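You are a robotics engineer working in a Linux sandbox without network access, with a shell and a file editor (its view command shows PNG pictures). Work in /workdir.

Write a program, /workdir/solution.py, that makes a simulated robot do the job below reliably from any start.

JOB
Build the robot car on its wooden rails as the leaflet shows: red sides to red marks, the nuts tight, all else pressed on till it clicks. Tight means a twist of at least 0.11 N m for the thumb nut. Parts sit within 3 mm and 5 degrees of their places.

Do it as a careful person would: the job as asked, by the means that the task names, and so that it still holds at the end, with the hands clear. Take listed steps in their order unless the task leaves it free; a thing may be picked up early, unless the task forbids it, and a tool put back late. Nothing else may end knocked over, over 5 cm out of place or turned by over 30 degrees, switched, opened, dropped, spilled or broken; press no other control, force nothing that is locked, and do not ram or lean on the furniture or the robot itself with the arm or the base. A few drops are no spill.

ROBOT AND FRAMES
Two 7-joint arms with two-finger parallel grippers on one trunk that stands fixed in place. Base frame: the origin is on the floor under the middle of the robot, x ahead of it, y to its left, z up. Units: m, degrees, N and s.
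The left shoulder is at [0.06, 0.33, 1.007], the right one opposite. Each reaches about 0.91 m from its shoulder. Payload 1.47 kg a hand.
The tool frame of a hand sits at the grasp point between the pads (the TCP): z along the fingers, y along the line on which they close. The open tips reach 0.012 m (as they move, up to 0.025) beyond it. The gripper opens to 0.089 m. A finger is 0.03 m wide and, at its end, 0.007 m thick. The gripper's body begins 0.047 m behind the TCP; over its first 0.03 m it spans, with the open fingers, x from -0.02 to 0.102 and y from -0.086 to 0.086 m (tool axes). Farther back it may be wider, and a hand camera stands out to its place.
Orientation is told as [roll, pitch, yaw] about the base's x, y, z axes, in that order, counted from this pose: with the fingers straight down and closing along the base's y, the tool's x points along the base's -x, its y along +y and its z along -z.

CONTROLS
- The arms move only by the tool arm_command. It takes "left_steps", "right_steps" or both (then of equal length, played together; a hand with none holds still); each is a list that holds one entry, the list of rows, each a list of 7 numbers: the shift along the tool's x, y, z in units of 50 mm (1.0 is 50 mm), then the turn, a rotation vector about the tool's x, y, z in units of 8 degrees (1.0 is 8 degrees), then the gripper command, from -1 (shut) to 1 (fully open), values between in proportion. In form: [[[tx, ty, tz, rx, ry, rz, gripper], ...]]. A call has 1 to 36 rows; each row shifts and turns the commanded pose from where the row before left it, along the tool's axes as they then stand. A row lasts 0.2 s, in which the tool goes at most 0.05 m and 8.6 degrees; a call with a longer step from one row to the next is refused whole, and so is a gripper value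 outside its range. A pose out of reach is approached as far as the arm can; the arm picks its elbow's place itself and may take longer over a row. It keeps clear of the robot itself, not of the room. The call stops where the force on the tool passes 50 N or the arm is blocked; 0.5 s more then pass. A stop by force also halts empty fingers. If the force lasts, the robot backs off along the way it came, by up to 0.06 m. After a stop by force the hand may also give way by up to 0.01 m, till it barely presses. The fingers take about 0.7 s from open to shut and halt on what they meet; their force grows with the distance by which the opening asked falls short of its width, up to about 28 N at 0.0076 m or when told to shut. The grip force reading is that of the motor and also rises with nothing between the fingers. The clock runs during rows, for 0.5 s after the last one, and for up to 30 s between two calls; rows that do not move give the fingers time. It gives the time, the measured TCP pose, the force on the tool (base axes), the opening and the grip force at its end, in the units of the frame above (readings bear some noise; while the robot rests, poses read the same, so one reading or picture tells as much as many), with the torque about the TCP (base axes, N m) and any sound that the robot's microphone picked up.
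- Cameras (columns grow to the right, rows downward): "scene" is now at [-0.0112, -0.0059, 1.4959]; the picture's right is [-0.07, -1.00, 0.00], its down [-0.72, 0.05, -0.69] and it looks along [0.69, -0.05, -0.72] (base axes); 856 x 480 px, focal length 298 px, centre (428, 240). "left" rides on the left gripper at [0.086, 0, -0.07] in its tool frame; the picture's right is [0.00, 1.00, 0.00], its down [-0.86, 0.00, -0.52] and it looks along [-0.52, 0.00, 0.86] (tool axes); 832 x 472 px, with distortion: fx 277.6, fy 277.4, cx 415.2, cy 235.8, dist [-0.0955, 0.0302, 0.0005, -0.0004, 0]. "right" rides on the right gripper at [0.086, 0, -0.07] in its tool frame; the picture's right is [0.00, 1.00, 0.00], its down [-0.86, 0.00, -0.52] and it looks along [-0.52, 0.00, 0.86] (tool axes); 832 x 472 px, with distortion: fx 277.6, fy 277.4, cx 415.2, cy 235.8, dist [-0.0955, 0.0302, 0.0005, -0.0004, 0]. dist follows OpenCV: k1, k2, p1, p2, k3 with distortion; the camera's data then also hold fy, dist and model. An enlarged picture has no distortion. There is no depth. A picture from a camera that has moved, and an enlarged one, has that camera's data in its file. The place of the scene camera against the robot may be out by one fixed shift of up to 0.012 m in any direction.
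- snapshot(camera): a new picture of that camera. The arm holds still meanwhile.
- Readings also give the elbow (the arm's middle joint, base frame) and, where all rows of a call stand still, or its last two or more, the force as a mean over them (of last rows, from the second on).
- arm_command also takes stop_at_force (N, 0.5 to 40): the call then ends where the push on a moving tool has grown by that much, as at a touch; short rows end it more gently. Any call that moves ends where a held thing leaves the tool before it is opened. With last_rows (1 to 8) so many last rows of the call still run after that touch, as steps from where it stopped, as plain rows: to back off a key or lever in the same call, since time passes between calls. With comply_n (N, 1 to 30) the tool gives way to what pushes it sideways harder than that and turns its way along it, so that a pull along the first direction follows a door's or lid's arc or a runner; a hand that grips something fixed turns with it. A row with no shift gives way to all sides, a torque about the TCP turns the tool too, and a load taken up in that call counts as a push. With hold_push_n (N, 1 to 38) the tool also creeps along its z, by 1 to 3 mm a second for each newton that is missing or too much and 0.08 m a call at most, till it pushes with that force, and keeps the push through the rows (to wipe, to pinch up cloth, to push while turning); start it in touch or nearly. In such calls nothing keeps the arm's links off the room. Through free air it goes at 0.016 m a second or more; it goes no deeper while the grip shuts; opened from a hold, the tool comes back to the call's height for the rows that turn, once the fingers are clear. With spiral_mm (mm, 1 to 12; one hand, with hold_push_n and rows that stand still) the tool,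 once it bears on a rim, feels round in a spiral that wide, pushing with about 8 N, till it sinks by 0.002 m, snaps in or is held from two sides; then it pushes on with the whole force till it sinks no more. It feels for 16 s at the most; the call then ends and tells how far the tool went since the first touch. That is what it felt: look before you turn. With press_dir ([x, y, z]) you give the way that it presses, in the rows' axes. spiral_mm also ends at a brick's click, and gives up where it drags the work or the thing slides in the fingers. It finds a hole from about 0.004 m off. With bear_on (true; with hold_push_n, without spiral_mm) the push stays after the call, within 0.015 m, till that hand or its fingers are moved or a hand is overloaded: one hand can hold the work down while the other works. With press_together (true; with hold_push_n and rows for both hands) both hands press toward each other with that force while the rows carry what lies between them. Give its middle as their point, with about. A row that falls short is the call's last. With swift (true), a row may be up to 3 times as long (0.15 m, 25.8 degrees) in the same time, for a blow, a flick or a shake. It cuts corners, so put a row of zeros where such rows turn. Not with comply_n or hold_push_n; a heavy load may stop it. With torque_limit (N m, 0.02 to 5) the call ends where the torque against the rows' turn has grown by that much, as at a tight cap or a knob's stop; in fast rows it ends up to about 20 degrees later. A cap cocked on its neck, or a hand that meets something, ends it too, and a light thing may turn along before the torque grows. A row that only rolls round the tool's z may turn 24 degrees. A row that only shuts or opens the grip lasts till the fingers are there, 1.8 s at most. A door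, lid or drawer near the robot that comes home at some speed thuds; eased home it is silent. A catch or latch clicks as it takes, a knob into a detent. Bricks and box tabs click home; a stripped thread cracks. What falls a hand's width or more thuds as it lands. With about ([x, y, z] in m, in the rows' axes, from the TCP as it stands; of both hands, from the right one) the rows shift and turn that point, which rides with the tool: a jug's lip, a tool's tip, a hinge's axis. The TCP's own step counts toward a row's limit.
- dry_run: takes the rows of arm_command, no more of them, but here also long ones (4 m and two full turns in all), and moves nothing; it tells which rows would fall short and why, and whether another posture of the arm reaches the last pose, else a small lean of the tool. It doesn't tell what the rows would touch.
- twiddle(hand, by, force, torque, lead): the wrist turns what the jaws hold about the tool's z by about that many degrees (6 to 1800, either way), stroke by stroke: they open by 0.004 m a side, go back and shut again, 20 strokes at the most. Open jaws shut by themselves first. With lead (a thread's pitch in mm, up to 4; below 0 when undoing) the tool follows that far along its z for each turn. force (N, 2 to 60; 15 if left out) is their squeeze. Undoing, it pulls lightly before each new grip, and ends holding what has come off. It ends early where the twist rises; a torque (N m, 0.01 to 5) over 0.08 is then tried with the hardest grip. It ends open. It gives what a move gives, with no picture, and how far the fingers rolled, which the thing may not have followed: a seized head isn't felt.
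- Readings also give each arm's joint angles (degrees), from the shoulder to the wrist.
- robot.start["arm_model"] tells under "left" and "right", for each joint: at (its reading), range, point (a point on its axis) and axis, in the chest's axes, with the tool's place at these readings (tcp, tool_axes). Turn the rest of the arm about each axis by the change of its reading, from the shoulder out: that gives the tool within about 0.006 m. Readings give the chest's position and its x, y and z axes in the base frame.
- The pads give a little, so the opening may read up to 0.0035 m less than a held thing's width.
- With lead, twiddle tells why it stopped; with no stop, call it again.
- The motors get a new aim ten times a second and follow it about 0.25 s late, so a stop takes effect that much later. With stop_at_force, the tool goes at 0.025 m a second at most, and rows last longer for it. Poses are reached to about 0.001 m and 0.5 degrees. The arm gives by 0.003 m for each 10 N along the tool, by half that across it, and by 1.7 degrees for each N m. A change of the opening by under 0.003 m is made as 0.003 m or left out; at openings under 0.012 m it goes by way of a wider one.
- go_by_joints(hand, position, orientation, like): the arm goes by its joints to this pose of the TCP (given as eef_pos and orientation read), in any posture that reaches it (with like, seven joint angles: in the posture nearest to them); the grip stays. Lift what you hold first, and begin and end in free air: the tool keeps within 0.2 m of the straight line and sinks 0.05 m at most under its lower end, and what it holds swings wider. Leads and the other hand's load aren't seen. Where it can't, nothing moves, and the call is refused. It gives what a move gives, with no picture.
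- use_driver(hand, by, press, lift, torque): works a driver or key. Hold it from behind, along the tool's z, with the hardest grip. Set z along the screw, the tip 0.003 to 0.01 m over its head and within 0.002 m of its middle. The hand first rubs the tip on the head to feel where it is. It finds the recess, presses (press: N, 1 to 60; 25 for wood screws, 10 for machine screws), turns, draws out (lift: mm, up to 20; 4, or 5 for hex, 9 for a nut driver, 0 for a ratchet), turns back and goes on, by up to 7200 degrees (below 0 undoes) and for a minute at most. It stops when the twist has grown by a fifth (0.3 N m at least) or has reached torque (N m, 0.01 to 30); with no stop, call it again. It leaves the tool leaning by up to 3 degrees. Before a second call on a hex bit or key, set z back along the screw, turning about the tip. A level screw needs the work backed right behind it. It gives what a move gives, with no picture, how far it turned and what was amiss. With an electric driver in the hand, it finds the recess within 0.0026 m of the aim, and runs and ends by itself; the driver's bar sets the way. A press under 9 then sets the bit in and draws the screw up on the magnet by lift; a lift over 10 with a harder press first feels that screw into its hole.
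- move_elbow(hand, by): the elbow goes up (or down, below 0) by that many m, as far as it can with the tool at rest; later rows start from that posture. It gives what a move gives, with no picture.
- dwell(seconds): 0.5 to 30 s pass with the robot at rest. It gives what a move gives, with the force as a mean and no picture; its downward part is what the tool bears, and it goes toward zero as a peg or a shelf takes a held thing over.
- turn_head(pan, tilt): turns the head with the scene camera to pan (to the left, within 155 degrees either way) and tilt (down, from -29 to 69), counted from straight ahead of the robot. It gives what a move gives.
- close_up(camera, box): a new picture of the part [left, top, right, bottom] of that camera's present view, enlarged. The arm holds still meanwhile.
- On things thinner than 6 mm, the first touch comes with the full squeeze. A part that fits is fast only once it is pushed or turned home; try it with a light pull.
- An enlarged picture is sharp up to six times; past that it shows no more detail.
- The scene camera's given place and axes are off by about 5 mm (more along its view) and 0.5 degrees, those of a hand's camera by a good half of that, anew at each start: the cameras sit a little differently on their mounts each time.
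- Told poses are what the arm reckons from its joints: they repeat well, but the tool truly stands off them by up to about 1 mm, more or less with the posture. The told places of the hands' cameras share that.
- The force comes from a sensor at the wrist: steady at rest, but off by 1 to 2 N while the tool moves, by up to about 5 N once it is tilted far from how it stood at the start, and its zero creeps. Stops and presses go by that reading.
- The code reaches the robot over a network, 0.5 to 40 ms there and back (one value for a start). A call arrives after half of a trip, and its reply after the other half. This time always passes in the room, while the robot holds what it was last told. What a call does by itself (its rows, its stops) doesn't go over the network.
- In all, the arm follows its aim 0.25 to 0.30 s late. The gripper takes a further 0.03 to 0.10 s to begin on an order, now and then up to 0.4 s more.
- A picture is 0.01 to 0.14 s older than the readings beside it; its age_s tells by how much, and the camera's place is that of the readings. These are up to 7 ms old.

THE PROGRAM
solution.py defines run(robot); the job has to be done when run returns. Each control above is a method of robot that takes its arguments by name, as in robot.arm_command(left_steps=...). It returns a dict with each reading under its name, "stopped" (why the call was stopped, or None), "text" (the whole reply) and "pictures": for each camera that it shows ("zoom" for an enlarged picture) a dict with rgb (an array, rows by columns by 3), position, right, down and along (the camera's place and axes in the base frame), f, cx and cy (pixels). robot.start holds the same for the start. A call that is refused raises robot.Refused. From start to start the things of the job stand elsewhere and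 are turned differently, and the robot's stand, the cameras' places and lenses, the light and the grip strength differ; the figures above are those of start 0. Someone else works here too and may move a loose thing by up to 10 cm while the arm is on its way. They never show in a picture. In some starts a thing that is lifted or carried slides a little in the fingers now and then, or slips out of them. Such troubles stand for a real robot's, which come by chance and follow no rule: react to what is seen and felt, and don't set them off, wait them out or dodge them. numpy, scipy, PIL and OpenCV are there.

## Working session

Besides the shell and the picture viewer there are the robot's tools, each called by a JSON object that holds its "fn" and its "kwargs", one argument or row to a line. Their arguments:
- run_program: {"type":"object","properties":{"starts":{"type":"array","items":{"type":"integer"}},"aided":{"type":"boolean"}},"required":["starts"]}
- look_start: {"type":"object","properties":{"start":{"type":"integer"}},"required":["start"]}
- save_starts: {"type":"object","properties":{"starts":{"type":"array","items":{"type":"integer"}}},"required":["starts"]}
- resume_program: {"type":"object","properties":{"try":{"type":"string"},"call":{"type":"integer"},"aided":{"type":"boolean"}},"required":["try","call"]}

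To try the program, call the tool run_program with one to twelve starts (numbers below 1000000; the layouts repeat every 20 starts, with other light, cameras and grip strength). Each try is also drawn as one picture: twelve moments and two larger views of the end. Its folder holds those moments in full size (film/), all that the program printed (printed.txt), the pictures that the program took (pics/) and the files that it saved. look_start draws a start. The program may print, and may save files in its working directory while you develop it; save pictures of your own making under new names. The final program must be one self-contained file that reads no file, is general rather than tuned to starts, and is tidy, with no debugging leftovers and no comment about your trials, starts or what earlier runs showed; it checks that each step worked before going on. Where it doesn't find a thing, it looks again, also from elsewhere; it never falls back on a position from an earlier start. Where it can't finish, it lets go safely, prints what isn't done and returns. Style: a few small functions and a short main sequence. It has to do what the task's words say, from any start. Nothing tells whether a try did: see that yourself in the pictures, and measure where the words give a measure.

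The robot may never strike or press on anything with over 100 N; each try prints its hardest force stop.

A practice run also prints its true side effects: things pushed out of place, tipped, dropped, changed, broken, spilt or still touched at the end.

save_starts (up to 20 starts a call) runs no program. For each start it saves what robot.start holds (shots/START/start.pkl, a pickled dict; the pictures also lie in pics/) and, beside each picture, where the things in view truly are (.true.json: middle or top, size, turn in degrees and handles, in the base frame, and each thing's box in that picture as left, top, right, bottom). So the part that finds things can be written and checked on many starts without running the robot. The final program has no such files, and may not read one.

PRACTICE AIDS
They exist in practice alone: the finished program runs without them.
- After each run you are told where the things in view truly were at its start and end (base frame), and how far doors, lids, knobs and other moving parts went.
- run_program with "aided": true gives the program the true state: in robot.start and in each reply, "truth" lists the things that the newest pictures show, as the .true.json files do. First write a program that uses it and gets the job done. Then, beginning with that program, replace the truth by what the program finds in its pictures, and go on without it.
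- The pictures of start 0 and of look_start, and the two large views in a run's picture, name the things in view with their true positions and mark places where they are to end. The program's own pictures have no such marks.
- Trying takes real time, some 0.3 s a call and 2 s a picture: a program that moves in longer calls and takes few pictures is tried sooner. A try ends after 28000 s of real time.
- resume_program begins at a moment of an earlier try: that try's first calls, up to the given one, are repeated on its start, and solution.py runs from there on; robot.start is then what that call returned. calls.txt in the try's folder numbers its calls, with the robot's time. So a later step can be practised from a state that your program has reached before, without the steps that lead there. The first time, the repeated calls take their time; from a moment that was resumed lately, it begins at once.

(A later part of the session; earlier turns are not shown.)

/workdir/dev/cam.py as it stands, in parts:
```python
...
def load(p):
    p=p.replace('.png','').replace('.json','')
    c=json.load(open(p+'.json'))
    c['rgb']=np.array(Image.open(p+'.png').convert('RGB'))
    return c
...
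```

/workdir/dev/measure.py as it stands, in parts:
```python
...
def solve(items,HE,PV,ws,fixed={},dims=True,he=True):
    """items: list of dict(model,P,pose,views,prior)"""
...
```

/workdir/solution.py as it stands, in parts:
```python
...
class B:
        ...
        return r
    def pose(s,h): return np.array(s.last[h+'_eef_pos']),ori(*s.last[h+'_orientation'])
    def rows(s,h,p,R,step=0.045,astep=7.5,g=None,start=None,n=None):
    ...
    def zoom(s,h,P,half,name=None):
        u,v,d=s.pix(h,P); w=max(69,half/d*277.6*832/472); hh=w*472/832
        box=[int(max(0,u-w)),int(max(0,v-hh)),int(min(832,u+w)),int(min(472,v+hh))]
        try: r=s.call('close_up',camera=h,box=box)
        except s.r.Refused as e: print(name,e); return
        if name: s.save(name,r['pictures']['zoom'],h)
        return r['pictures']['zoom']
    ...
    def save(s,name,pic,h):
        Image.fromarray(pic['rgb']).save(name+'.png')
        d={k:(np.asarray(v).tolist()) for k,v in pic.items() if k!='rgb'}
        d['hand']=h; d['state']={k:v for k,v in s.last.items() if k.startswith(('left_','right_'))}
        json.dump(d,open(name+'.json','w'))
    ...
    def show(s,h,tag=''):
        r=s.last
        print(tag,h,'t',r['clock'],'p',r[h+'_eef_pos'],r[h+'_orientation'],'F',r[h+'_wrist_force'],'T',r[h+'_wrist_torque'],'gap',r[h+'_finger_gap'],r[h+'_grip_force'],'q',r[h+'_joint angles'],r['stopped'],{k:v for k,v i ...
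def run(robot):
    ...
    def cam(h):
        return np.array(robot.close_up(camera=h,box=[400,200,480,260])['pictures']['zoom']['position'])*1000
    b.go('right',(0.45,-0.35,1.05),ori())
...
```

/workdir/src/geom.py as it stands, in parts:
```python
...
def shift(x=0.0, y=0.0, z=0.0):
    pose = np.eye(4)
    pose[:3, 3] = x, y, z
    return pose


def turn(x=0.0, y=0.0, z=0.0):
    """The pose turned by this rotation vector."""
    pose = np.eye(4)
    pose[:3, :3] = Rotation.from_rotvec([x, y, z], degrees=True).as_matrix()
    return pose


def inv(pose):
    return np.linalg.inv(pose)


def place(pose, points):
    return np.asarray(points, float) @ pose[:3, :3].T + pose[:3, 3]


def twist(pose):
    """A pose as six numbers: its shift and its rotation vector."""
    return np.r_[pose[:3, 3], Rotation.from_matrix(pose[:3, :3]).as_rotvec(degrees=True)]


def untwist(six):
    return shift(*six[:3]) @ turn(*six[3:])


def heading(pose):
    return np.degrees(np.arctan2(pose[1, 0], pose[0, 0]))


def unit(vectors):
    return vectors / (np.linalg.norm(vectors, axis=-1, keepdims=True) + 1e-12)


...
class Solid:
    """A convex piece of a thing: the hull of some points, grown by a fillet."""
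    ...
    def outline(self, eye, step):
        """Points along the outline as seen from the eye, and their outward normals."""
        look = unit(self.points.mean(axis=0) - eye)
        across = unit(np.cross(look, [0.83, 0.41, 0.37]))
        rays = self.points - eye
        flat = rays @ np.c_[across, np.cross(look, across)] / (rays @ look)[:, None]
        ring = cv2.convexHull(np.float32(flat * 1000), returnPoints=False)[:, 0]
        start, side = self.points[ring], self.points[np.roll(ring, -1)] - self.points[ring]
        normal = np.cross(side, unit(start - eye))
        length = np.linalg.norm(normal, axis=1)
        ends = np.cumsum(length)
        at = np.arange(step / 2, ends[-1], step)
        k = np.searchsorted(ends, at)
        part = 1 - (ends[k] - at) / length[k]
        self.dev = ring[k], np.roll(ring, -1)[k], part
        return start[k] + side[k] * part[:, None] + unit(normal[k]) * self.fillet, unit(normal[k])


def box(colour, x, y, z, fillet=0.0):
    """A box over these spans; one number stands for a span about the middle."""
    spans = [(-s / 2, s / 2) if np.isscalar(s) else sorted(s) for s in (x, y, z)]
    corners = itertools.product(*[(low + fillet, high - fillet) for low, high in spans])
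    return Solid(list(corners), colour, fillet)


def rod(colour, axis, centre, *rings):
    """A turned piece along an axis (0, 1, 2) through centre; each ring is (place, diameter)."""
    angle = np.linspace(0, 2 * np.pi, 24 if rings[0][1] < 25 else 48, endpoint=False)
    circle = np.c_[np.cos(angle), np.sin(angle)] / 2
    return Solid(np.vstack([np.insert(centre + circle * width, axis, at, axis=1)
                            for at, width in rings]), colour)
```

```bash
cd /workdir; python3 - <<'EOF'
s=open('src/geom.py').read()
s=s.replace("        self.dev = ring[k], np.roll(ring, -1)[k], part\n","        self.dev = ring[k], np.roll(ring, -1)[k], part  # dev\n")
open('src/geom.py','w').write(s)
EOF
cat > src/kit.py <<'EOF'


def disc(colour, centre, height, width):
    return rod(colour, 2, centre, (height, width), (height + 0.05, width))


# ---------------------------------------------------------------- the kit
# Every thing is drawn as it sits on the car: x from the headlights to the motors, z up.

SIDES = (1, -1)
STUDS = [(81, 38), (81, -38), (-47, 45), (-47, -45)]
RAILS = 33  # from the mat to the chassis' top

CHASSIS = [box('orange', 182, 110, (-0.2, 0)),
           box('black', (-29.8, -4.2), 62.7, (0, 11)), box('red', (-29.5, -4.4), (-37.6, -31.4), (0, 0.2)),
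           box('black', (-41.4, -37.4), 22.2, (0, 8.5)), box('red', (-66.6, -62.6), 22.2, (0, 8.5)),
           box('black', (-91, -77.5), 36, (0, 9))]
for _s in SIDES:
    CHASSIS += [box('black', (68.5, 71.5), (26 * _s, 44 * _s), (0, 8), 0.8),
                box('black', (55.1, 67.1), (22.1 * _s, 25.1 * _s), (0, 8), 0.8),
                box('black', (1.6, 4.6), (28 * _s, 42 * _s), (0, 8), 0.8),
                box('black', (30.6, 47.6), (17.1 * _s, 25.1 * _s), (0, 9)),
                box('black', (30.6, 47.6), (44.9 * _s, 52.9 * _s), (0, 9))]
for _stud in STUDS:
    CHASSIS += [rod('steel', 2, _stud, (0, 4), (39, 4)), rod('white', 2, _stud, (39, 4), (49, 4), (50, 2))]


class Kind:
    """A sort of part: its shape, how it rests on the mat, and how it is held and set in."""

    def __init__(self, name, solids, width, tip, depth, rest=0, lean=25, spin=False, stand=()):
        self.name, self.solids = name, solids
        self.width = width  # between the pads
        self.tip = tip      # x and z of the middle of the finger tips
        self.depth = depth  # from its first touch with the car to its seat
        self.rest = rest    # of its origin above the mat
        self.lean = lean    # of the hand, which does not reach that far pointing straight down
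        self.spin = spin    # it looks the same all round
        self.stand = list(stand)


def motor(name, side):
    axis = (0, 11.2)
    return Kind(name, [box('yellow', 37, 19, (0, 22.4), 2),
                       rod('yellow', 0, axis, (-18.5, 19), (-25.4, 19)),
                       rod('steel', 0, axis, (-25.4, 19), (-39.3, 19)),
                       rod('black', 0, axis, (-39.3, 17.6), (-44.5, 17.6)),
                       rod('white', 1, (7.5, 11.2), (9.5 * side, 5.4), (19 * side, 5.4), (20 * side, 3.9))],
                width=19, tip=(-3, 16.7), depth=9)


LEFT_MOTOR, RIGHT_MOTOR = motor('left motor', 1), motor('right motor', -1)
STRAP = Kind('strap', [box('white', 12, 30.9, (21.6, 25), 0.9)]
             + [box('white', 12, (12.4 * s, 15.4 * s), (0, 21.6)) for s in SIDES],
             width=31, tip=(8, 18.5), depth=8)
PACK = Kind('power pack', [box('green', 18.9, (-19.9, 27.9), (0, 28), 1.5),
                           box('red', 18.9, (-27.9, -20), (0, 28), 1.5)],
            width=56, tip=(6, 19), depth=9)
DRIVER = Kind('motor driver', [box('green', 28, 42, (9.1, 9.3)), box('red', (-14, -11.45), 42, (9.3, 9.35)),
                               box('black', (-5.1, 8.9), 22, (9.3, 24.4))]
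              + [box('blue', 11, (14.1 * s, 20.5 * s), (9.3, 18.5), 0.5) for s in SIDES],
              width=42, tip=(4, 11.5), depth=5.2)
LIGHTS = Kind('headlight bar', [box('black', 9.9, 76, (7, 23), 1.9)]
              + [rod('white', 0, (y, 15), (-5, 9.6), (-8.3, 9.6)) for y in (-28, -14, 14, 28)],
              width=76, tip=(7, 16), depth=7, rest=2, stand=[box('black', 18.1, 44.1, (-2, 7))])
SPACER = Kind('spacer', [rod('steel', 2, (0, 0), (0, 12), (35.7, 12)),
                         rod('white', 2, (0, 0), (35.7, 11.8), (36, 11.2)), disc('black', (0, 0), 36, 4.6)],
              width=12, tip=(8, 31), depth=50, lean=30, spin=True)
DECK = Kind('upper deck', [box('blue', 148, 108, (2.5, 3)), box('black', (-39.8, 11.8), 30.6, (3, 15)),
                           box('black', (41.5, 54.5), 13, (3, 14))]
            + [disc('black', (x - 17, y), 3, 4.45) for x, y in STUDS],
            width=30.6, tip=(4, 10.3), depth=14, rest=12)
NUT = Kind('thumb nut', [rod('yellow', 2, (0, 0), (0, 18), (11.8, 18)), disc('black', (0, 0), 11.8, 4.65)],
           width=18.5, tip=(8, 9.5), depth=11, lean=35, spin=True)
RECEIVER = Kind('receiver', [box('grey', 44.9, 24, (0, 21), 2.1), box('white', 34, 16, (21, 21.05))],
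                width=24, tip=(6, 18), depth=10)
ANTENNA = Kind('antenna', [rod('black', 2, (0, 0), (0, 11), (15.5, 11), (19, 8.5)),
                           rod('black', 2, (0, 0), (19, 8.5), (64, 7)),
                           rod('red', 2, (0, 0), (63.8, 7.3), (68.2, 7.3)),
                           rod('black', 2, (0, 0), (68.2, 7), (71.5, 7), (74.8, 4.1))],
               width=8, tip=(7, 27), depth=8, rest=11, spin=True, stand=[box('grey', 24, 24, (-11, 0))])
# The wheel's hub points along its y.
WHEEL = Kind('wheel', [rod('black', 1, (0, 0), (-13, 50.2), (-11.1, 57.8), (-6.8, 62.1), (6.8, 62.1),
                           (11.1, 57.8), (13, 50.2)), rod('yellow', 1, (0, 0), (13.6, 11.9), (25, 11.9))]
             + [rod('yellow', 1, (0, 0), (13 * s, 48), (13.6 * s, 48)) for s in SIDES],
             width=62, tip=(0, -10), depth=9, rest=31)


def tip_reach(gap):
    """How far the finger tips stand beyond the TCP; the linkage swings them on an arc."""
    return np.sqrt(55 ** 2 - (gap / 2 - 9) ** 2) - 29.94


def fingers(gap):
    """Pads, finger plates and knuckles in the tool frame."""
    tip = tip_reach(gap)

    def slab(inner, outer, half, end, bevel):
        profile = (half, tip - 39), (half, end - bevel), (half - bevel, end)
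        return [Solid([(e * x, s * (gap / 2 + y), z) for e in SIDES for y in (inner, outer)
                       for x, z in profile], 'finger') for s in SIDES]

    return (slab(0, 2, 14.7, tip - 1.35, 1.85) + slab(2, 7, 15.8, tip, 2.35)
            + slab(7, 14, 7.8, tip - 11.55, 0.01))
EOF
cat > src/see.py <<'EOF'


# ---------------------------------------------------------------- seeing
# A thing in the scene is a pair: its solids and its pose.


class View:
    """An undistorted picture with its camera's pose."""

    def __init__(self, picture, correction=np.eye(4)):
        self.rgb, self.f = picture['rgb'], picture['f']
        self.centre = np.array([picture['cx'], picture['cy']]) - 0.5
        self.size = np.array(self.rgb.shape[1::-1])
        self.told = shift(*1000 * np.asarray(picture['position']))
        axes = np.c_[picture['right'], picture['down'], picture['along']]
        self.told[:3, :3] = Rotation.from_matrix(axes).as_matrix()
        self.pose = self.told @ correction
        self.smooth = cv2.GaussianBlur(np.float32(self.rgb), (0, 0), 1.1)
        self.edge_maps = None

    def pixels(self, points):
        seen = place(inv(self.pose), points)
        return seen[..., :2] / np.maximum(seen[..., 2:], 1) * self.f + self.centre

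    def shows(self, points, margin=3):
        at = self.pixels(points)
        return ((at > margin) & (at < self.size - 1 - margin)).all(axis=-1)

    def edge_distance(self, pixels, angles):
        """Pixels to the nearest edge whose normal lies at about that angle."""
        if self.edge_maps is None:
            slopes = np.array([cv2.Sobel(self.smooth, cv2.CV_32F, *d) for d in ((1, 0), (0, 1))])
            strongest = (slopes ** 2).sum(axis=0).argmax(axis=-1)
            dx, dy = np.take_along_axis(slopes, strongest[None, ..., None], -1)[..., 0]
            edges = cv2.Canny(np.int16(dx), np.int16(dy), 20, 36, L2gradient=True) > 0
            self.edge_maps = np.array([
                cv2.distanceTransform(np.uint8(~edges | (abs(np.cos(np.arctan2(dy, dx) - a)) < 0.91)),
                                      cv2.DIST_L2, 3) for a in np.arange(8) * np.pi / 8])
        u, v = np.moveaxis(np.clip(pixels.round(), 0, self.size - 1).astype(int), -1, 0)
        return self.edge_maps[np.round(angles / np.pi * 8).astype(int) % 8, v, u]


def first_hit(things, eye, rays, skip=None):
    """The depth and the colour of what each ray meets first."""
    depth, colour = np.full(len(rays), np.inf), np.full(len(rays), 'mat', object)
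    for solids, pose in things:
        own_eye, own_rays = place(inv(pose), eye), rays @ pose[:3, :3]
        for solid in solids:
            if solid is not skip:
                met = solid.depth(own_eye, own_rays)
                colour[met < depth] = solid.colour
                depth = np.minimum(met, depth)
    return depth, colour


def visible_edges(view, solids, pose, others):
    """Points where the thing's outlines should show, and their normals."""
    eye = view.pose[:3, 3]
    step = max(0.8, 6 * np.linalg.norm(eye - pose[:3, 3]) / view.f)
    lines = [solid.outline(place(inv(pose), eye), step) for solid in solids]
    owner = np.concatenate([np.full(len(line[0]), k) for k, line in enumerate(lines)])
    points = place(pose, np.vstack([line[0] for line in lines]))
    normals = np.vstack([line[1] for line in lines]) @ pose[:3, :3].T
    colour = np.array([solid.colour for solid in solids], object)[owner]
    keep = view.shows(points, 8) & (colour != 'steel')
    points, normals, owner, colour = points[keep], normals[keep], owner[keep], colour[keep]
    free = np.linalg.norm(points - eye, axis=1) - 0.6 - np.array([s.fillet for s in solids])[owner] / 2
    keep = np.ones(len(points), bool)
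    for aside in (-0.5, 0.5):
        rays = unit(points + aside * normals - eye)
        depth, behind = first_hit(others, eye, rays)
        for k, solid in enumerate(solids):
            met = np.where(owner == k, np.inf, first_hit([([solid], pose)], eye, rays)[0])
            behind[met < depth] = solid.colour
            depth = np.minimum(met, depth)
        keep &= depth > free
    keep &= behind != colour
    return points[keep], normals[keep]


def edge_offsets(view, points, normals, reach):
    """How far along its normal the picture has an edge near each point (nan: none)."""
    sight = points - view.pose[:3, 3]
    pixel = np.linalg.norm(sight, axis=1).mean() / view.f
    count = int(2 * reach / pixel) + 3
    steps = np.arange(-count, count + 1) * pixel
    across = points[:, None] + normals[:, None] * steps[:, None]
    along = 2 * pixel * unit(np.cross(normals, sight))[:, None]
    colours = sum(cv2.remap(view.smooth, np.float32(view.pixels(across + k * along)), None,
                            cv2.INTER_LINEAR, borderMode=cv2.BORDER_REPLICATE) for k in (-1, 0, 1)) / 3
    slope = np.linalg.norm(colours[:, 2:] - colours[:, :-2], axis=2) / 2
    before, middle, after = slope[:, :-2], slope[:, 1:-1], slope[:, 2:]
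    peaks = np.where((middle > before) & (middle >= after) & (middle > 3), middle, 0)
    pick = np.arange(len(points)), (np.sqrt(peaks) * np.exp(-(steps[2:-2] / reach) ** 2 / 2)).argmax(axis=1)
    fine = (before - after)[pick] / (2 * (before + after - 2 * middle)[pick] - 1e-6)
    return np.where(peaks[pick] > 0, steps[2:-2][pick[1]] + pixel * fine, np.nan)


def search(view, points, normals, axes, slack):
    """The twist about these axes, of about the size of slack, that lays the points on edges best."""
    pick = np.linspace(0, len(points) - 1, min(len(points), 200)).astype(int)
    points, normals = points[pick], normals[pick]
    flat = view.pixels(points + normals) - view.pixels(points)
    angles, scale = np.arctan2(flat[:, 1], flat[:, 0]), np.linalg.norm(flat, axis=1)
    own, dice = place(inv(axes), points), np.random.default_rng(0)
    tries = dice.uniform(-2, 2, (2500, 6)) * slack * dice.uniform(0.1, 1, (2500, 1)) ** 0.5
    for spread in (0.3, 0.15, 0.07, 0):
        turns = Rotation.from_rotvec(tries[:, 3:], degrees=True).as_matrix()
        moved = place(axes, own @ turns.transpose(0, 2, 1) + tries[:, None, :3])
        miss = np.minimum(view.edge_distance(view.pixels(moved), angles) / scale, 1.5).mean(axis=1)
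        best = tries[np.argsort(miss + 0.005 * ((tries / slack) ** 2).sum(axis=1))[:20]]
        tries = np.vstack([best, np.repeat(best, 40, axis=0) + dice.normal(0, spread, (800, 6)) * slack])
    return best[0]


def fit(view, solids, pose, slack, others=(), axes=None):
    """Fit a thing's outlines to the picture. Gives its pose and the share of outline that was found.

    slack tells how far off the given pose may be (mm, degrees) along and about the axes.
    """
    axes = pose if axes is None else axes
    slack, start, found = np.array(slack, float), inv(axes) @ pose, 0.0
    points, normals = visible_edges(view, solids, pose, others)
    if len(points) < 12:
        return pose, found
    six = search(view, points, normals, axes, slack)
    for reach in (0.9, 0.6, 0.4, 0.3, 0.3):
        pose = axes @ untwist(six) @ start
        points, normals = visible_edges(view, solids, pose, others)
        if len(points) < 12:
            return pose, 0.0
        offsets = edge_offsets(view, points, normals, reach)
        found, seen = np.mean(abs(offsets) < 0.35), np.isfinite(offsets)
        arms, ways = place(inv(axes), points[seen]) - six[:3], normals[seen] @ axes[:3, :3]
        slopes = np.c_[ways, np.radians(np.cross(arms, ways))]
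        weighted = slopes.T / (1 + (offsets[seen] / reach / 0.4) ** 2) / 0.25 ** 2
        six = six + np.linalg.solve(weighted @ slopes + np.diag(slack ** -2),
                                    weighted @ offsets[seen] - six / slack ** 2)
    DEV.fitted(view, points, offsets)  # dev
    return axes @ untwist(six) @ start, found
EOF
cat > src/hand.py <<'EOF'


# ---------------------------------------------------------------- the hands

MOUNT = shift(86, 0, -70) @ turn(-24.4, -24.41, 87.55)  # a hand's camera in its tool frame, as told
DOWN = np.diag([1.0, -1.0, -1.0, 1.0])  # fingers down, the camera on the side away from the robot
OPEN = 89


class Trouble(Exception):
    """A step that did not work."""


def leaning(lean, yaw=0.0):
    return turn(z=yaw) @ turn(y=-lean) @ DOWN


class Hand:
    """One arm with its gripper and camera."""

    def __init__(self, robot, name, readings):
        self.robot, self.name, self.readings = robot, name, readings
        self.side = 1 if name == 'left' else -1
        self.opening = OPEN
        self.bias = np.zeros(3)  # of the TCP's reading against the steadier place of the camera
        self.correction = np.eye(4)  # from the told camera to the true one

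    def read(self, what):
        return np.array(self.readings[f'{self.name}_{what}'])

    @property
    def pose(self):
        pose = shift(*1000 * self.read('eef_pos') + self.bias)
        pose[:3, :3] = (Rotation.from_euler('xyz', self.read('orientation'), degrees=True).as_matrix()
                        @ np.diag([-1, 1, -1]))
        return pose

    @property
    def gap(self):
        return 1000 * float(self.read('finger_gap'))

    def play(self, steps, **options):
        """Run steps (a twist and an opening each) in as few calls as they fit in."""
        rows = [[*map(float, six[:3] / 50), *map(float, six[3:] / 8), float(2 * opening / OPEN - 1)]
                for six, opening in steps]
        for first in range(0, len(rows), 36):
            reply = self.robot.arm_command(**{self.name + '_steps': [rows[first:first + 36]]}, **options)
            self.readings.update(reply)
            DEV.reply(self, reply, options)  # dev
            if reply['stopped']:
                break
        return reply

    def steps(self, start, end, stride=45.0, swing=7.5):
        """Even steps along the straight way between two poses."""
        way = twist(inv(start) @ end)
        count = max(1, int(np.ceil(max(np.linalg.norm(way[:3]) / stride, np.linalg.norm(way[3:]) / swing))))
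        poses = [untwist(way * k / count) for k in range(count + 1)]
        return [(twist(inv(a) @ b), self.opening) for a, b in zip(poses, poses[1:])]

    def still(self, count):
        return [(np.zeros(6), self.opening)] * count

    def move(self, *poses, stride=45.0, settle=0, **options):
        way = [self.pose, *poses]
        steps = [step for a, b in zip(way, way[1:]) for step in self.steps(a, b, stride)]
        return self.play(steps + self.still(settle), **options)

    def grip(self, opening):
        self.opening = min(opening, OPEN)
        self.play(self.still(2))

    def look(self, centre, radius):
        """An enlarged picture that shows this much about a point."""
        x, y, depth = place(inv(self.pose @ MOUNT @ self.correction), centre)
        lens = self.robot.start['pictures'][self.name]
        spread = (x * x + y * y) / depth ** 2
        scale = lens['f'] * (1 + lens['dist'][0] * spread + lens['dist'][1] * spread ** 2) / depth
        size = np.array(lens['rgb'].shape[1::-1])
        half = np.clip(radius * lens['f'] / depth / size[1], 1 / 12, 1 / 2) * size
        middle = np.clip([lens['cx'] + x * scale, lens['cy'] + y * scale], half, size - half)
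        reply = self.robot.close_up(camera=self.name, box=[int(v) for v in (*middle - half, *middle + half)])
        view = View(reply['pictures']['zoom'], self.correction)
        self.bias = (view.told @ inv(MOUNT))[:3, 3] - 1000 * self.read('eef_pos')
        view.tool = view.told @ inv(MOUNT)
        view.hand = (fingers(self.gap), view.tool)
        DEV.view(self, view)  # dev
        return view

    def turn_round(self):
        """Roll the wrist, the way its last joint allows, till the camera is on the far side."""
        roll = self.robot.start['arm_model'][self.name]
        sense = np.sign(np.dot(roll['axis'][6], roll['tool_axes'][2]))
        angle = twist(inv(self.pose) @ DOWN)[5]
        angle = min((angle - 360, angle, angle + 360), key=lambda a: abs(self.read('joint angles')[6] + sense * a))
        self.play([(np.r_[0, 0, 0, 0, 0, angle / 12], self.opening)] * 12)

    def calibrate(self):
        """Find where the camera truly sits, from its picture of the fingers."""
        self.grip(60)
        for slack in ([4, 4, 4, 0.15, 0.15, 0.15], [0.5, 0.5, 0.5, 0.15, 0.15, 0.15]):
            view = self.look(place(self.pose, [0, 0, 8]), 27)
            solids = fingers(self.gap)
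            seen, found = fit(view, solids, view.tool, slack, [(linkage(self.gap), view.tool)])
            self.correction = inv(MOUNT) @ inv(seen) @ view.pose
            DEV.log('calibrate', self.name, twist(self.correction), found)  # dev
            self.grip(24)
EOF
cat >> src/kit.py <<'EOF'


def linkage(gap):
    """Roughly what the links behind the fingers hide."""
    tip = tip_reach(gap)
    return [box('finger', 36, (s * (gap / 2 - 1), s * (gap / 2 + 40)), (tip - 80, tip - 33)) for s in SIDES]
EOF
cat > src/dev.py <<'EOF'
import time, pickle
from PIL import Image
np.set_printoptions(precision=2, suppress=True, linewidth=200)
class DEV:
    n = 0; last = None; clock = 0; quiet = False; t0 = time.time(); lines = []
    @staticmethod
    def log(*a):
        with open('log.txt', 'a') as f: print(f'[{DEV.clock:.0f}]', *[np.round(x, 2) if isinstance(x, float) else x for x in a], file=f)
    @staticmethod
    def reply(hand, r, options):
        DEV.clock = r['clock']
        extra = {k: v for k, v in r.items() if not k.startswith(('left_', 'right_', 'chest', 'head', 'text', 'pict', 'clock', 'stopped', 'truth', 'arm_model')) and 'joints allow' not in k and 'so far' not in k}
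        if (options or extra or r['stopped']) and not DEV.quiet:
            DEV.log('   ', hand.name[0], {k: v for k, v in options.items() if k not in ('press_dir', 'about')}, hand.pose[:3, 3], 'F', hand.read('wrist_force'), 'T', hand.read('wrist_torque'), 'gap', hand.gap, (r['stopped'] or '')[:150], extra)
    @staticmethod
    def view(hand, view):
        DEV.n += 1; view.n = DEV.n; view.marks = view.rgb.copy()
        pickle.dump(dict(jpg=cv2.imencode('.png', view.rgb)[1], f=view.f, centre=view.centre, told=view.told, pose=view.pose, gap=getattr(hand, 'gap', 0), hand=getattr(hand, 'name', 'scene')), open(f'v{view.n:03d}.pkl', 'wb'))
    @staticmethod
    def fitted(view, points, offsets):
        if not hasattr(view, 'marks'): return
        for (u, v), o in zip(view.pixels(points), offsets):
            cv2.circle(view.marks, (int(round(u)), int(round(v))), 1, (255, 0, 255) if abs(o) < .35 else (0, 255, 0), -1)
        if hasattr(view, 'n'): Image.fromarray(view.marks).save(f'v{view.n:03d}.jpg', quality=88)
EOF
cat > build.py <<'EOF'
import sys,re
final='final' in sys.argv
names=['geom','kit','see','hand','job']
extra=[a for a in sys.argv[1:] if a!='final']
src=''.join(open(f'src/{n}.py').read() for n in names)
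if final: src=''.join(l for l in src.splitlines(True) if not l.rstrip().endswith('# dev'))
else: src+='\n\n'+open('src/dev.py').read()+''.join('\n\n'+open(e).read() for e in extra)
open('solution.py','w').write(src)
compile(src,'solution.py','exec')
EOF
cat > src/job.py <<'EOF'


# ---------------------------------------------------------------- the job


def lifted(pose, height):
    return shift(z=height) @ pose


def at_height(pose, height):
    return lifted(pose, height - pose[2, 3])


def grasp_of(kind):
    """The tool's pose in the frame of the part that it holds."""
    return shift(kind.tip[0], 0, kind.tip[1]) @ leaning(kind.lean) @ shift(z=-tip_reach(kind.width))


class Job:
    def __init__(self, robot):
        readings = dict(robot.start)
        self.left, self.right = Hand(robot, 'left', readings), Hand(robot, 'right', readings)
        self.car = shift(716.5, -55, 784)
        self.built = []  # solids and poses in the car's frame

    @property
    def mat(self):
        return self.car[2, 3] - RAILS

    def car_things(self):
        return [(solids, self.car @ pose) for solids, pose in self.built]

    def travel(self, hand, pose, **options):
        """Go to a pose by way of a height that clears everything."""
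        height = max(self.mat + 160, pose[2, 3])
        way = [at_height(hand.pose, max(height, hand.pose[2, 3])), at_height(pose, height), pose]
        return hand.move(*way, **options)

    def park(self, hand):
        self.travel(hand, shift(520, -55 + 280 * hand.side, self.mat + 200) @ leaning(25))

    def get_ready(self):
        for hand in (self.right, self.left):
            hand.move(shift(470, -100 + 260 * hand.side, 1050) @ turn(z=180) @ DOWN)
        for hand in (self.right, self.left):
            hand.turn_round()
            hand.move(shift(690, -55 + 170 * hand.side, 930) @ leaning(25), settle=2)
            hand.calibrate()
            self.park(hand)

    def pick(self, hand, kind, pose):
        hand.opening = min(kind.width + 24, OPEN)
        self.travel(hand, lifted(pose @ grasp_of(kind), 45), settle=2)
        size = np.ptp(np.vstack([s.points for s in kind.solids]), axis=0)
        view = hand.look(place(pose, [0, 0, size[2] / 2]), max(size) / 2 + 12)
        others = [view.hand, (linkage(hand.gap), view.tool)]
        seen, found = fit(view, kind.solids + kind.stand, pose, [3, 3, 0.7, 0.1, 0.1, 0.01 if kind.spin else 3], others)
        DEV.log('pick', kind.name, view.n, twist(seen), found)  # dev
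        pose = shift(*seen[:3, 3]) @ turn(z=heading(seen))
        hold = pose @ grasp_of(kind)
        hand.opening = min(kind.width + 12, OPEN)
        hand.move(lifted(hold, 15), hold, stride=12, settle=1)
        held = inv(hand.pose) @ pose
        hand.grip(max(0, kind.width - 12))
        DEV.log('  gripped', hand.gap, hand.read('wrist_force'), twist(inv(hold) @ hand.pose))  # dev
        hand.move(lifted(hand.pose, 15), stride=8)
        return held

    def sight(self, hand, kind, held, seat, slack=1.0):
        """Look at the held part and at the car in one picture; gives the part's pose in the hand."""
        size = np.ptp(np.vstack([s.points for s in kind.solids]), axis=0)
        part = place(hand.pose @ held, [0, 0, size[2] / 2])
        view = hand.look(part, max(36, size[0] / 2 + 10))
        own = [view.hand, (linkage(hand.gap), view.tool)]
        pads = view.tool @ shift(z=tip_reach(kind.width) - 5)
        pose, found = fit(view, kind.solids, view.tool @ held, np.array([1.5, 0.3, 1.5, 0.4, 3, 0.6]) * slack,
                          own + [(CHASSIS, self.car)] + self.car_things(), pads)
        car, found2 = fit(view, CHASSIS, self.car, [1, 1, 0.7, 0.1, 0.1, 0.3],
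                          own + [(kind.solids, pose)] + self.car_things(), self.car @ seat)
        DEV.log('  sight', view.n, 'slid', twist(inv(held) @ inv(view.tool) @ pose), found, 'car', twist(car), found2, 'off', twist(inv(car @ seat) @ pose))  # dev
        self.car = car
        return inv(view.tool) @ pose

    def line_up(self, hand, kind, held, seat):
        self.travel(hand, lifted(self.car @ seat @ inv(held), kind.depth + 12), settle=2)
        held = self.sight(hand, kind, held, seat)
        hand.move(lifted(self.car @ seat @ inv(held), kind.depth + 3), stride=5, settle=2)
        return self.sight(hand, kind, held, seat)

    def press(self, hand, force, rows=8, **options):
        way = hand.pose[:3, :3].T @ [0, 0, -1]
        return hand.play(hand.still(rows), hold_push_n=force, press_dir=[float(v) for v in way], **options)

    def set_in(self, hand, kind, pose, seat, forces=(12, 22, 32)):
        held = self.pick(hand, kind, pose)
        held = self.line_up(hand, kind, held, seat)
        goal = self.car @ seat @ inv(held)
        hand.move(lifted(goal, kind.depth + 1), lifted(goal, -1), stride=3, stop_at_force=5)
        DEV.log('  short', hand.pose[:3, 3] - goal[:3, 3])  # dev
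        for force in forces:
            reply = self.press(hand, force)
            DEV.log('  short', hand.pose[:3, 3] - goal[:3, 3])  # dev
            if 'click' in reply['text']:
                break
        hand.grip(kind.width + 8)
        hand.move(lifted(hand.pose, 40), stride=15, settle=2)
        view = hand.look(place(self.car @ seat, [0, 0, 10]), 45)
        own = [view.hand, (linkage(hand.gap), view.tool)]
        self.car, f1 = fit(view, CHASSIS, self.car, [1, 1, 0.7, 0.1, 0.1, 0.3], own + [(kind.solids, self.car @ seat)] + self.car_things(), self.car @ seat)
        pose, f2 = fit(view, kind.solids, self.car @ seat, [1, 1, 2, 1, 1, 1], own + [(CHASSIS, self.car)] + self.car_things())
        DEV.log('  check', view.n, twist(inv(self.car @ seat) @ pose), f1, f2, twist(self.car))  # dev
        self.built.append((kind.solids, seat))


def run(robot):
    job = Job(robot)
    job.get_ready()
    L, R = job.left, job.right
    job.set_in(L, LEFT_MOTOR, shift(619, 80, 751), shift(49.6, 35, 0))
    job.park(L)
    job.set_in(R, RIGHT_MOTOR, shift(619, -190, 751), shift(49.6, -35, 0))
    job.set_in(R, STRAP, shift(587, -260, 751), shift(39.1, -35, 1))
    job.park(R)
    job.set_in(L, STRAP, shift(587, 150, 751), shift(39.1, 35, 1))
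    job.park(L)
    job.set_in(R, PACK, shift(652, -270, 751), shift(-17, 0, 2))
    job.park(R)
    job.set_in(L, DRIVER, shift(652, 160, 751), shift(-52, 0, 3.3))
    job.park(L)
    job.set_in(R, LIGHTS, shift(587, -355, 753), shift(-84.2, 0, 2))
    job.park(R)
EOF
python3 build.py; python3 -c "
import solution,pickle,numpy as np
d=pickle.load(open('shots/0/start.pkl','rb'));print(d['pictures']['left'].keys(), d['arm_model']['left']['axis'][6],d['arm_model']['left']['tool_axes'])"
```

```text
dict_keys(['position', 'right', 'down', 'along', 'f', 'cx', 'cy', 'fy', 'dist', 'model', 'age_s', 'rgb']) [0.0008, -0.001, 1.0] [[-1.0, 0.0004, 0.0008], [0.0004, 1.0, 0.001], [-0.0008, 0.001, -1.0]]
```

{"fn": "run_program", "kwargs": {
  "starts": [0]
}}

```text
start 0: the program ran to its end; ended at 233 s after 137 calls; force stops 1, the hardest at 50 N; side effects: none; picture: runs/007_start0/film.png
truly, at the start (base frame, m): gear motor middle [0.607, 0.085, 0.762], turned 177.0 degrees; gear motor middle [0.606, -0.195, 0.762], turned 3.0 degrees; long spacer middle [0.712, 0.08, 0.769], turned -90.0 degrees; long spacer middle [0.712, -0.19, 0.769], turned -90.0 degrees; long spacer middle [0.712, 0.13, 0.769], turned -90.0 degrees; long spacer middle [0.712, -0.24, 0.769], turned -90.0 degrees; upper deck middle [0.774, 0.235, 0.77], turned -90.0 degrees; motor strap middle [0.587, 0.15, 0.763], turned -90.0 degrees; motor strap middle [0.587, -0.26, 0.763], turned -90.0 degrees; green power pack middle [0.652, -0.27, 0.765], turned -90.0 degrees; motor driver unit middle [0.652, 0.16, 0.764], turned -90.0 degrees; headlight bar middle [0.586, -0.355, 0.764], turned -90.0 degrees; thumb nut middle [0.747, -0.32, 0.757], turned -90.0 degrees; thumb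 nut middle [0.747, -0.37, 0.757], turned -90.0 degrees; thumb nut middle [0.697, -0.32, 0.757], turned -90.0 degrees; thumb nut middle [0.697, -0.37, 0.757], turned -90.0 degrees
truly, at the end (base frame, m): gear motor middle [0.757, -0.037, 0.795], turned -122.0 degrees; gear motor middle [0.758, -0.117, 0.795], turned -57.0 degrees; long spacer middle [0.715, 0.058, 0.769], turned -90.0 degrees; long spacer middle [0.716, -0.212, 0.769], turned -90.0 degrees; long spacer middle [0.714, 0.108, 0.769], turned -90.0 degrees; long spacer middle [0.717, -0.262, 0.769], turned -90.0 degrees; upper deck middle [0.775, 0.214, 0.77], turned -90.0 degrees; motor strap middle [0.76, -0.042, 0.798], turned -90.0 degrees; motor strap middle [0.76, -0.112, 0.798], turned -90.0 degrees; green power pack middle [0.704, -0.077, 0.8], turned -90.0 degrees; motor driver unit middle [0.644, 0.136, 0.764], turned -83.0 degrees; headlight bar middle [0.592, -0.378, 0.764], turned -88.0 degrees; thumb nut middle [0.751, -0.341, 0.757], turned -90.0 degrees; thumb nut middle [0.751, -0.391, 0.757], turned -90.0 degrees; thumb nut middle [0.701, -0.341, 0.757], turned -90.0 degrees; thumb nut middle [0.701, -0.391, 0.757], turned -90.0 degrees
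```

```bash
cd /workdir; ls; wc -l src/*; cat build.py; ls runs/007_start0 | head -80
```

```text
build.py
dev
pics
runs
shots
solution.py
src
start0
   24 src/dev.py
   98 src/geom.py
  107 src/hand.py
  131 src/job.py
  110 src/kit.py
  140 src/see.py
  610 total
import sys,re
final='final' in sys.argv
names=['geom','kit','see','hand','job']
extra=[a for a in sys.argv[1:] if a!='final']
src=''.join(open(f'src/{n}.py').read() for n in names)
if final: src=''.join(l for l in src.splitlines(True) if not l.rstrip().endswith('# dev'))
else: src+='\n\n'+open('src/dev.py').read()+''.join('\n\n'+open(e).read() for e in extra)
open('solution.py','w').write(src)
compile(src,'solution.py','exec')
calls.txt
film
film.png
log.txt
pics
printed.txt
solution.py
v001.jpg
v001.pkl
v002.jpg
v002.pkl
v003.jpg
v003.pkl
v004.jpg
v004.pkl
v005.jpg
v005.pkl
v006.jpg
v006.pkl
v007.jpg
v007.pkl
v008.jpg
v008.pkl
v009.jpg
v009.pkl
v010.jpg
v010.pkl
v011.jpg
v011.pkl
v012.jpg
v012.pkl
v013.jpg
v013.pkl
v014.jpg
v014.pkl
v015.jpg
v015.pkl
v016.jpg
v016.pkl
v017.jpg
v017.pkl
v018.jpg
v018.pkl
v019.jpg
v019.pkl
v020.jpg
v020.pkl
v021.jpg
v021.pkl
v022.jpg
v022.pkl
v023.jpg
v023.pkl
v024.jpg
v024.pkl
v025.jpg
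v025.pkl
v026.jpg
v026.pkl
v027.jpg
v027.pkl
v028.jpg
v028.pkl
v029.jpg
v029.pkl
v030.jpg
v030.pkl
v031.jpg
v031.pkl
v032.jpg
v032.pkl
```

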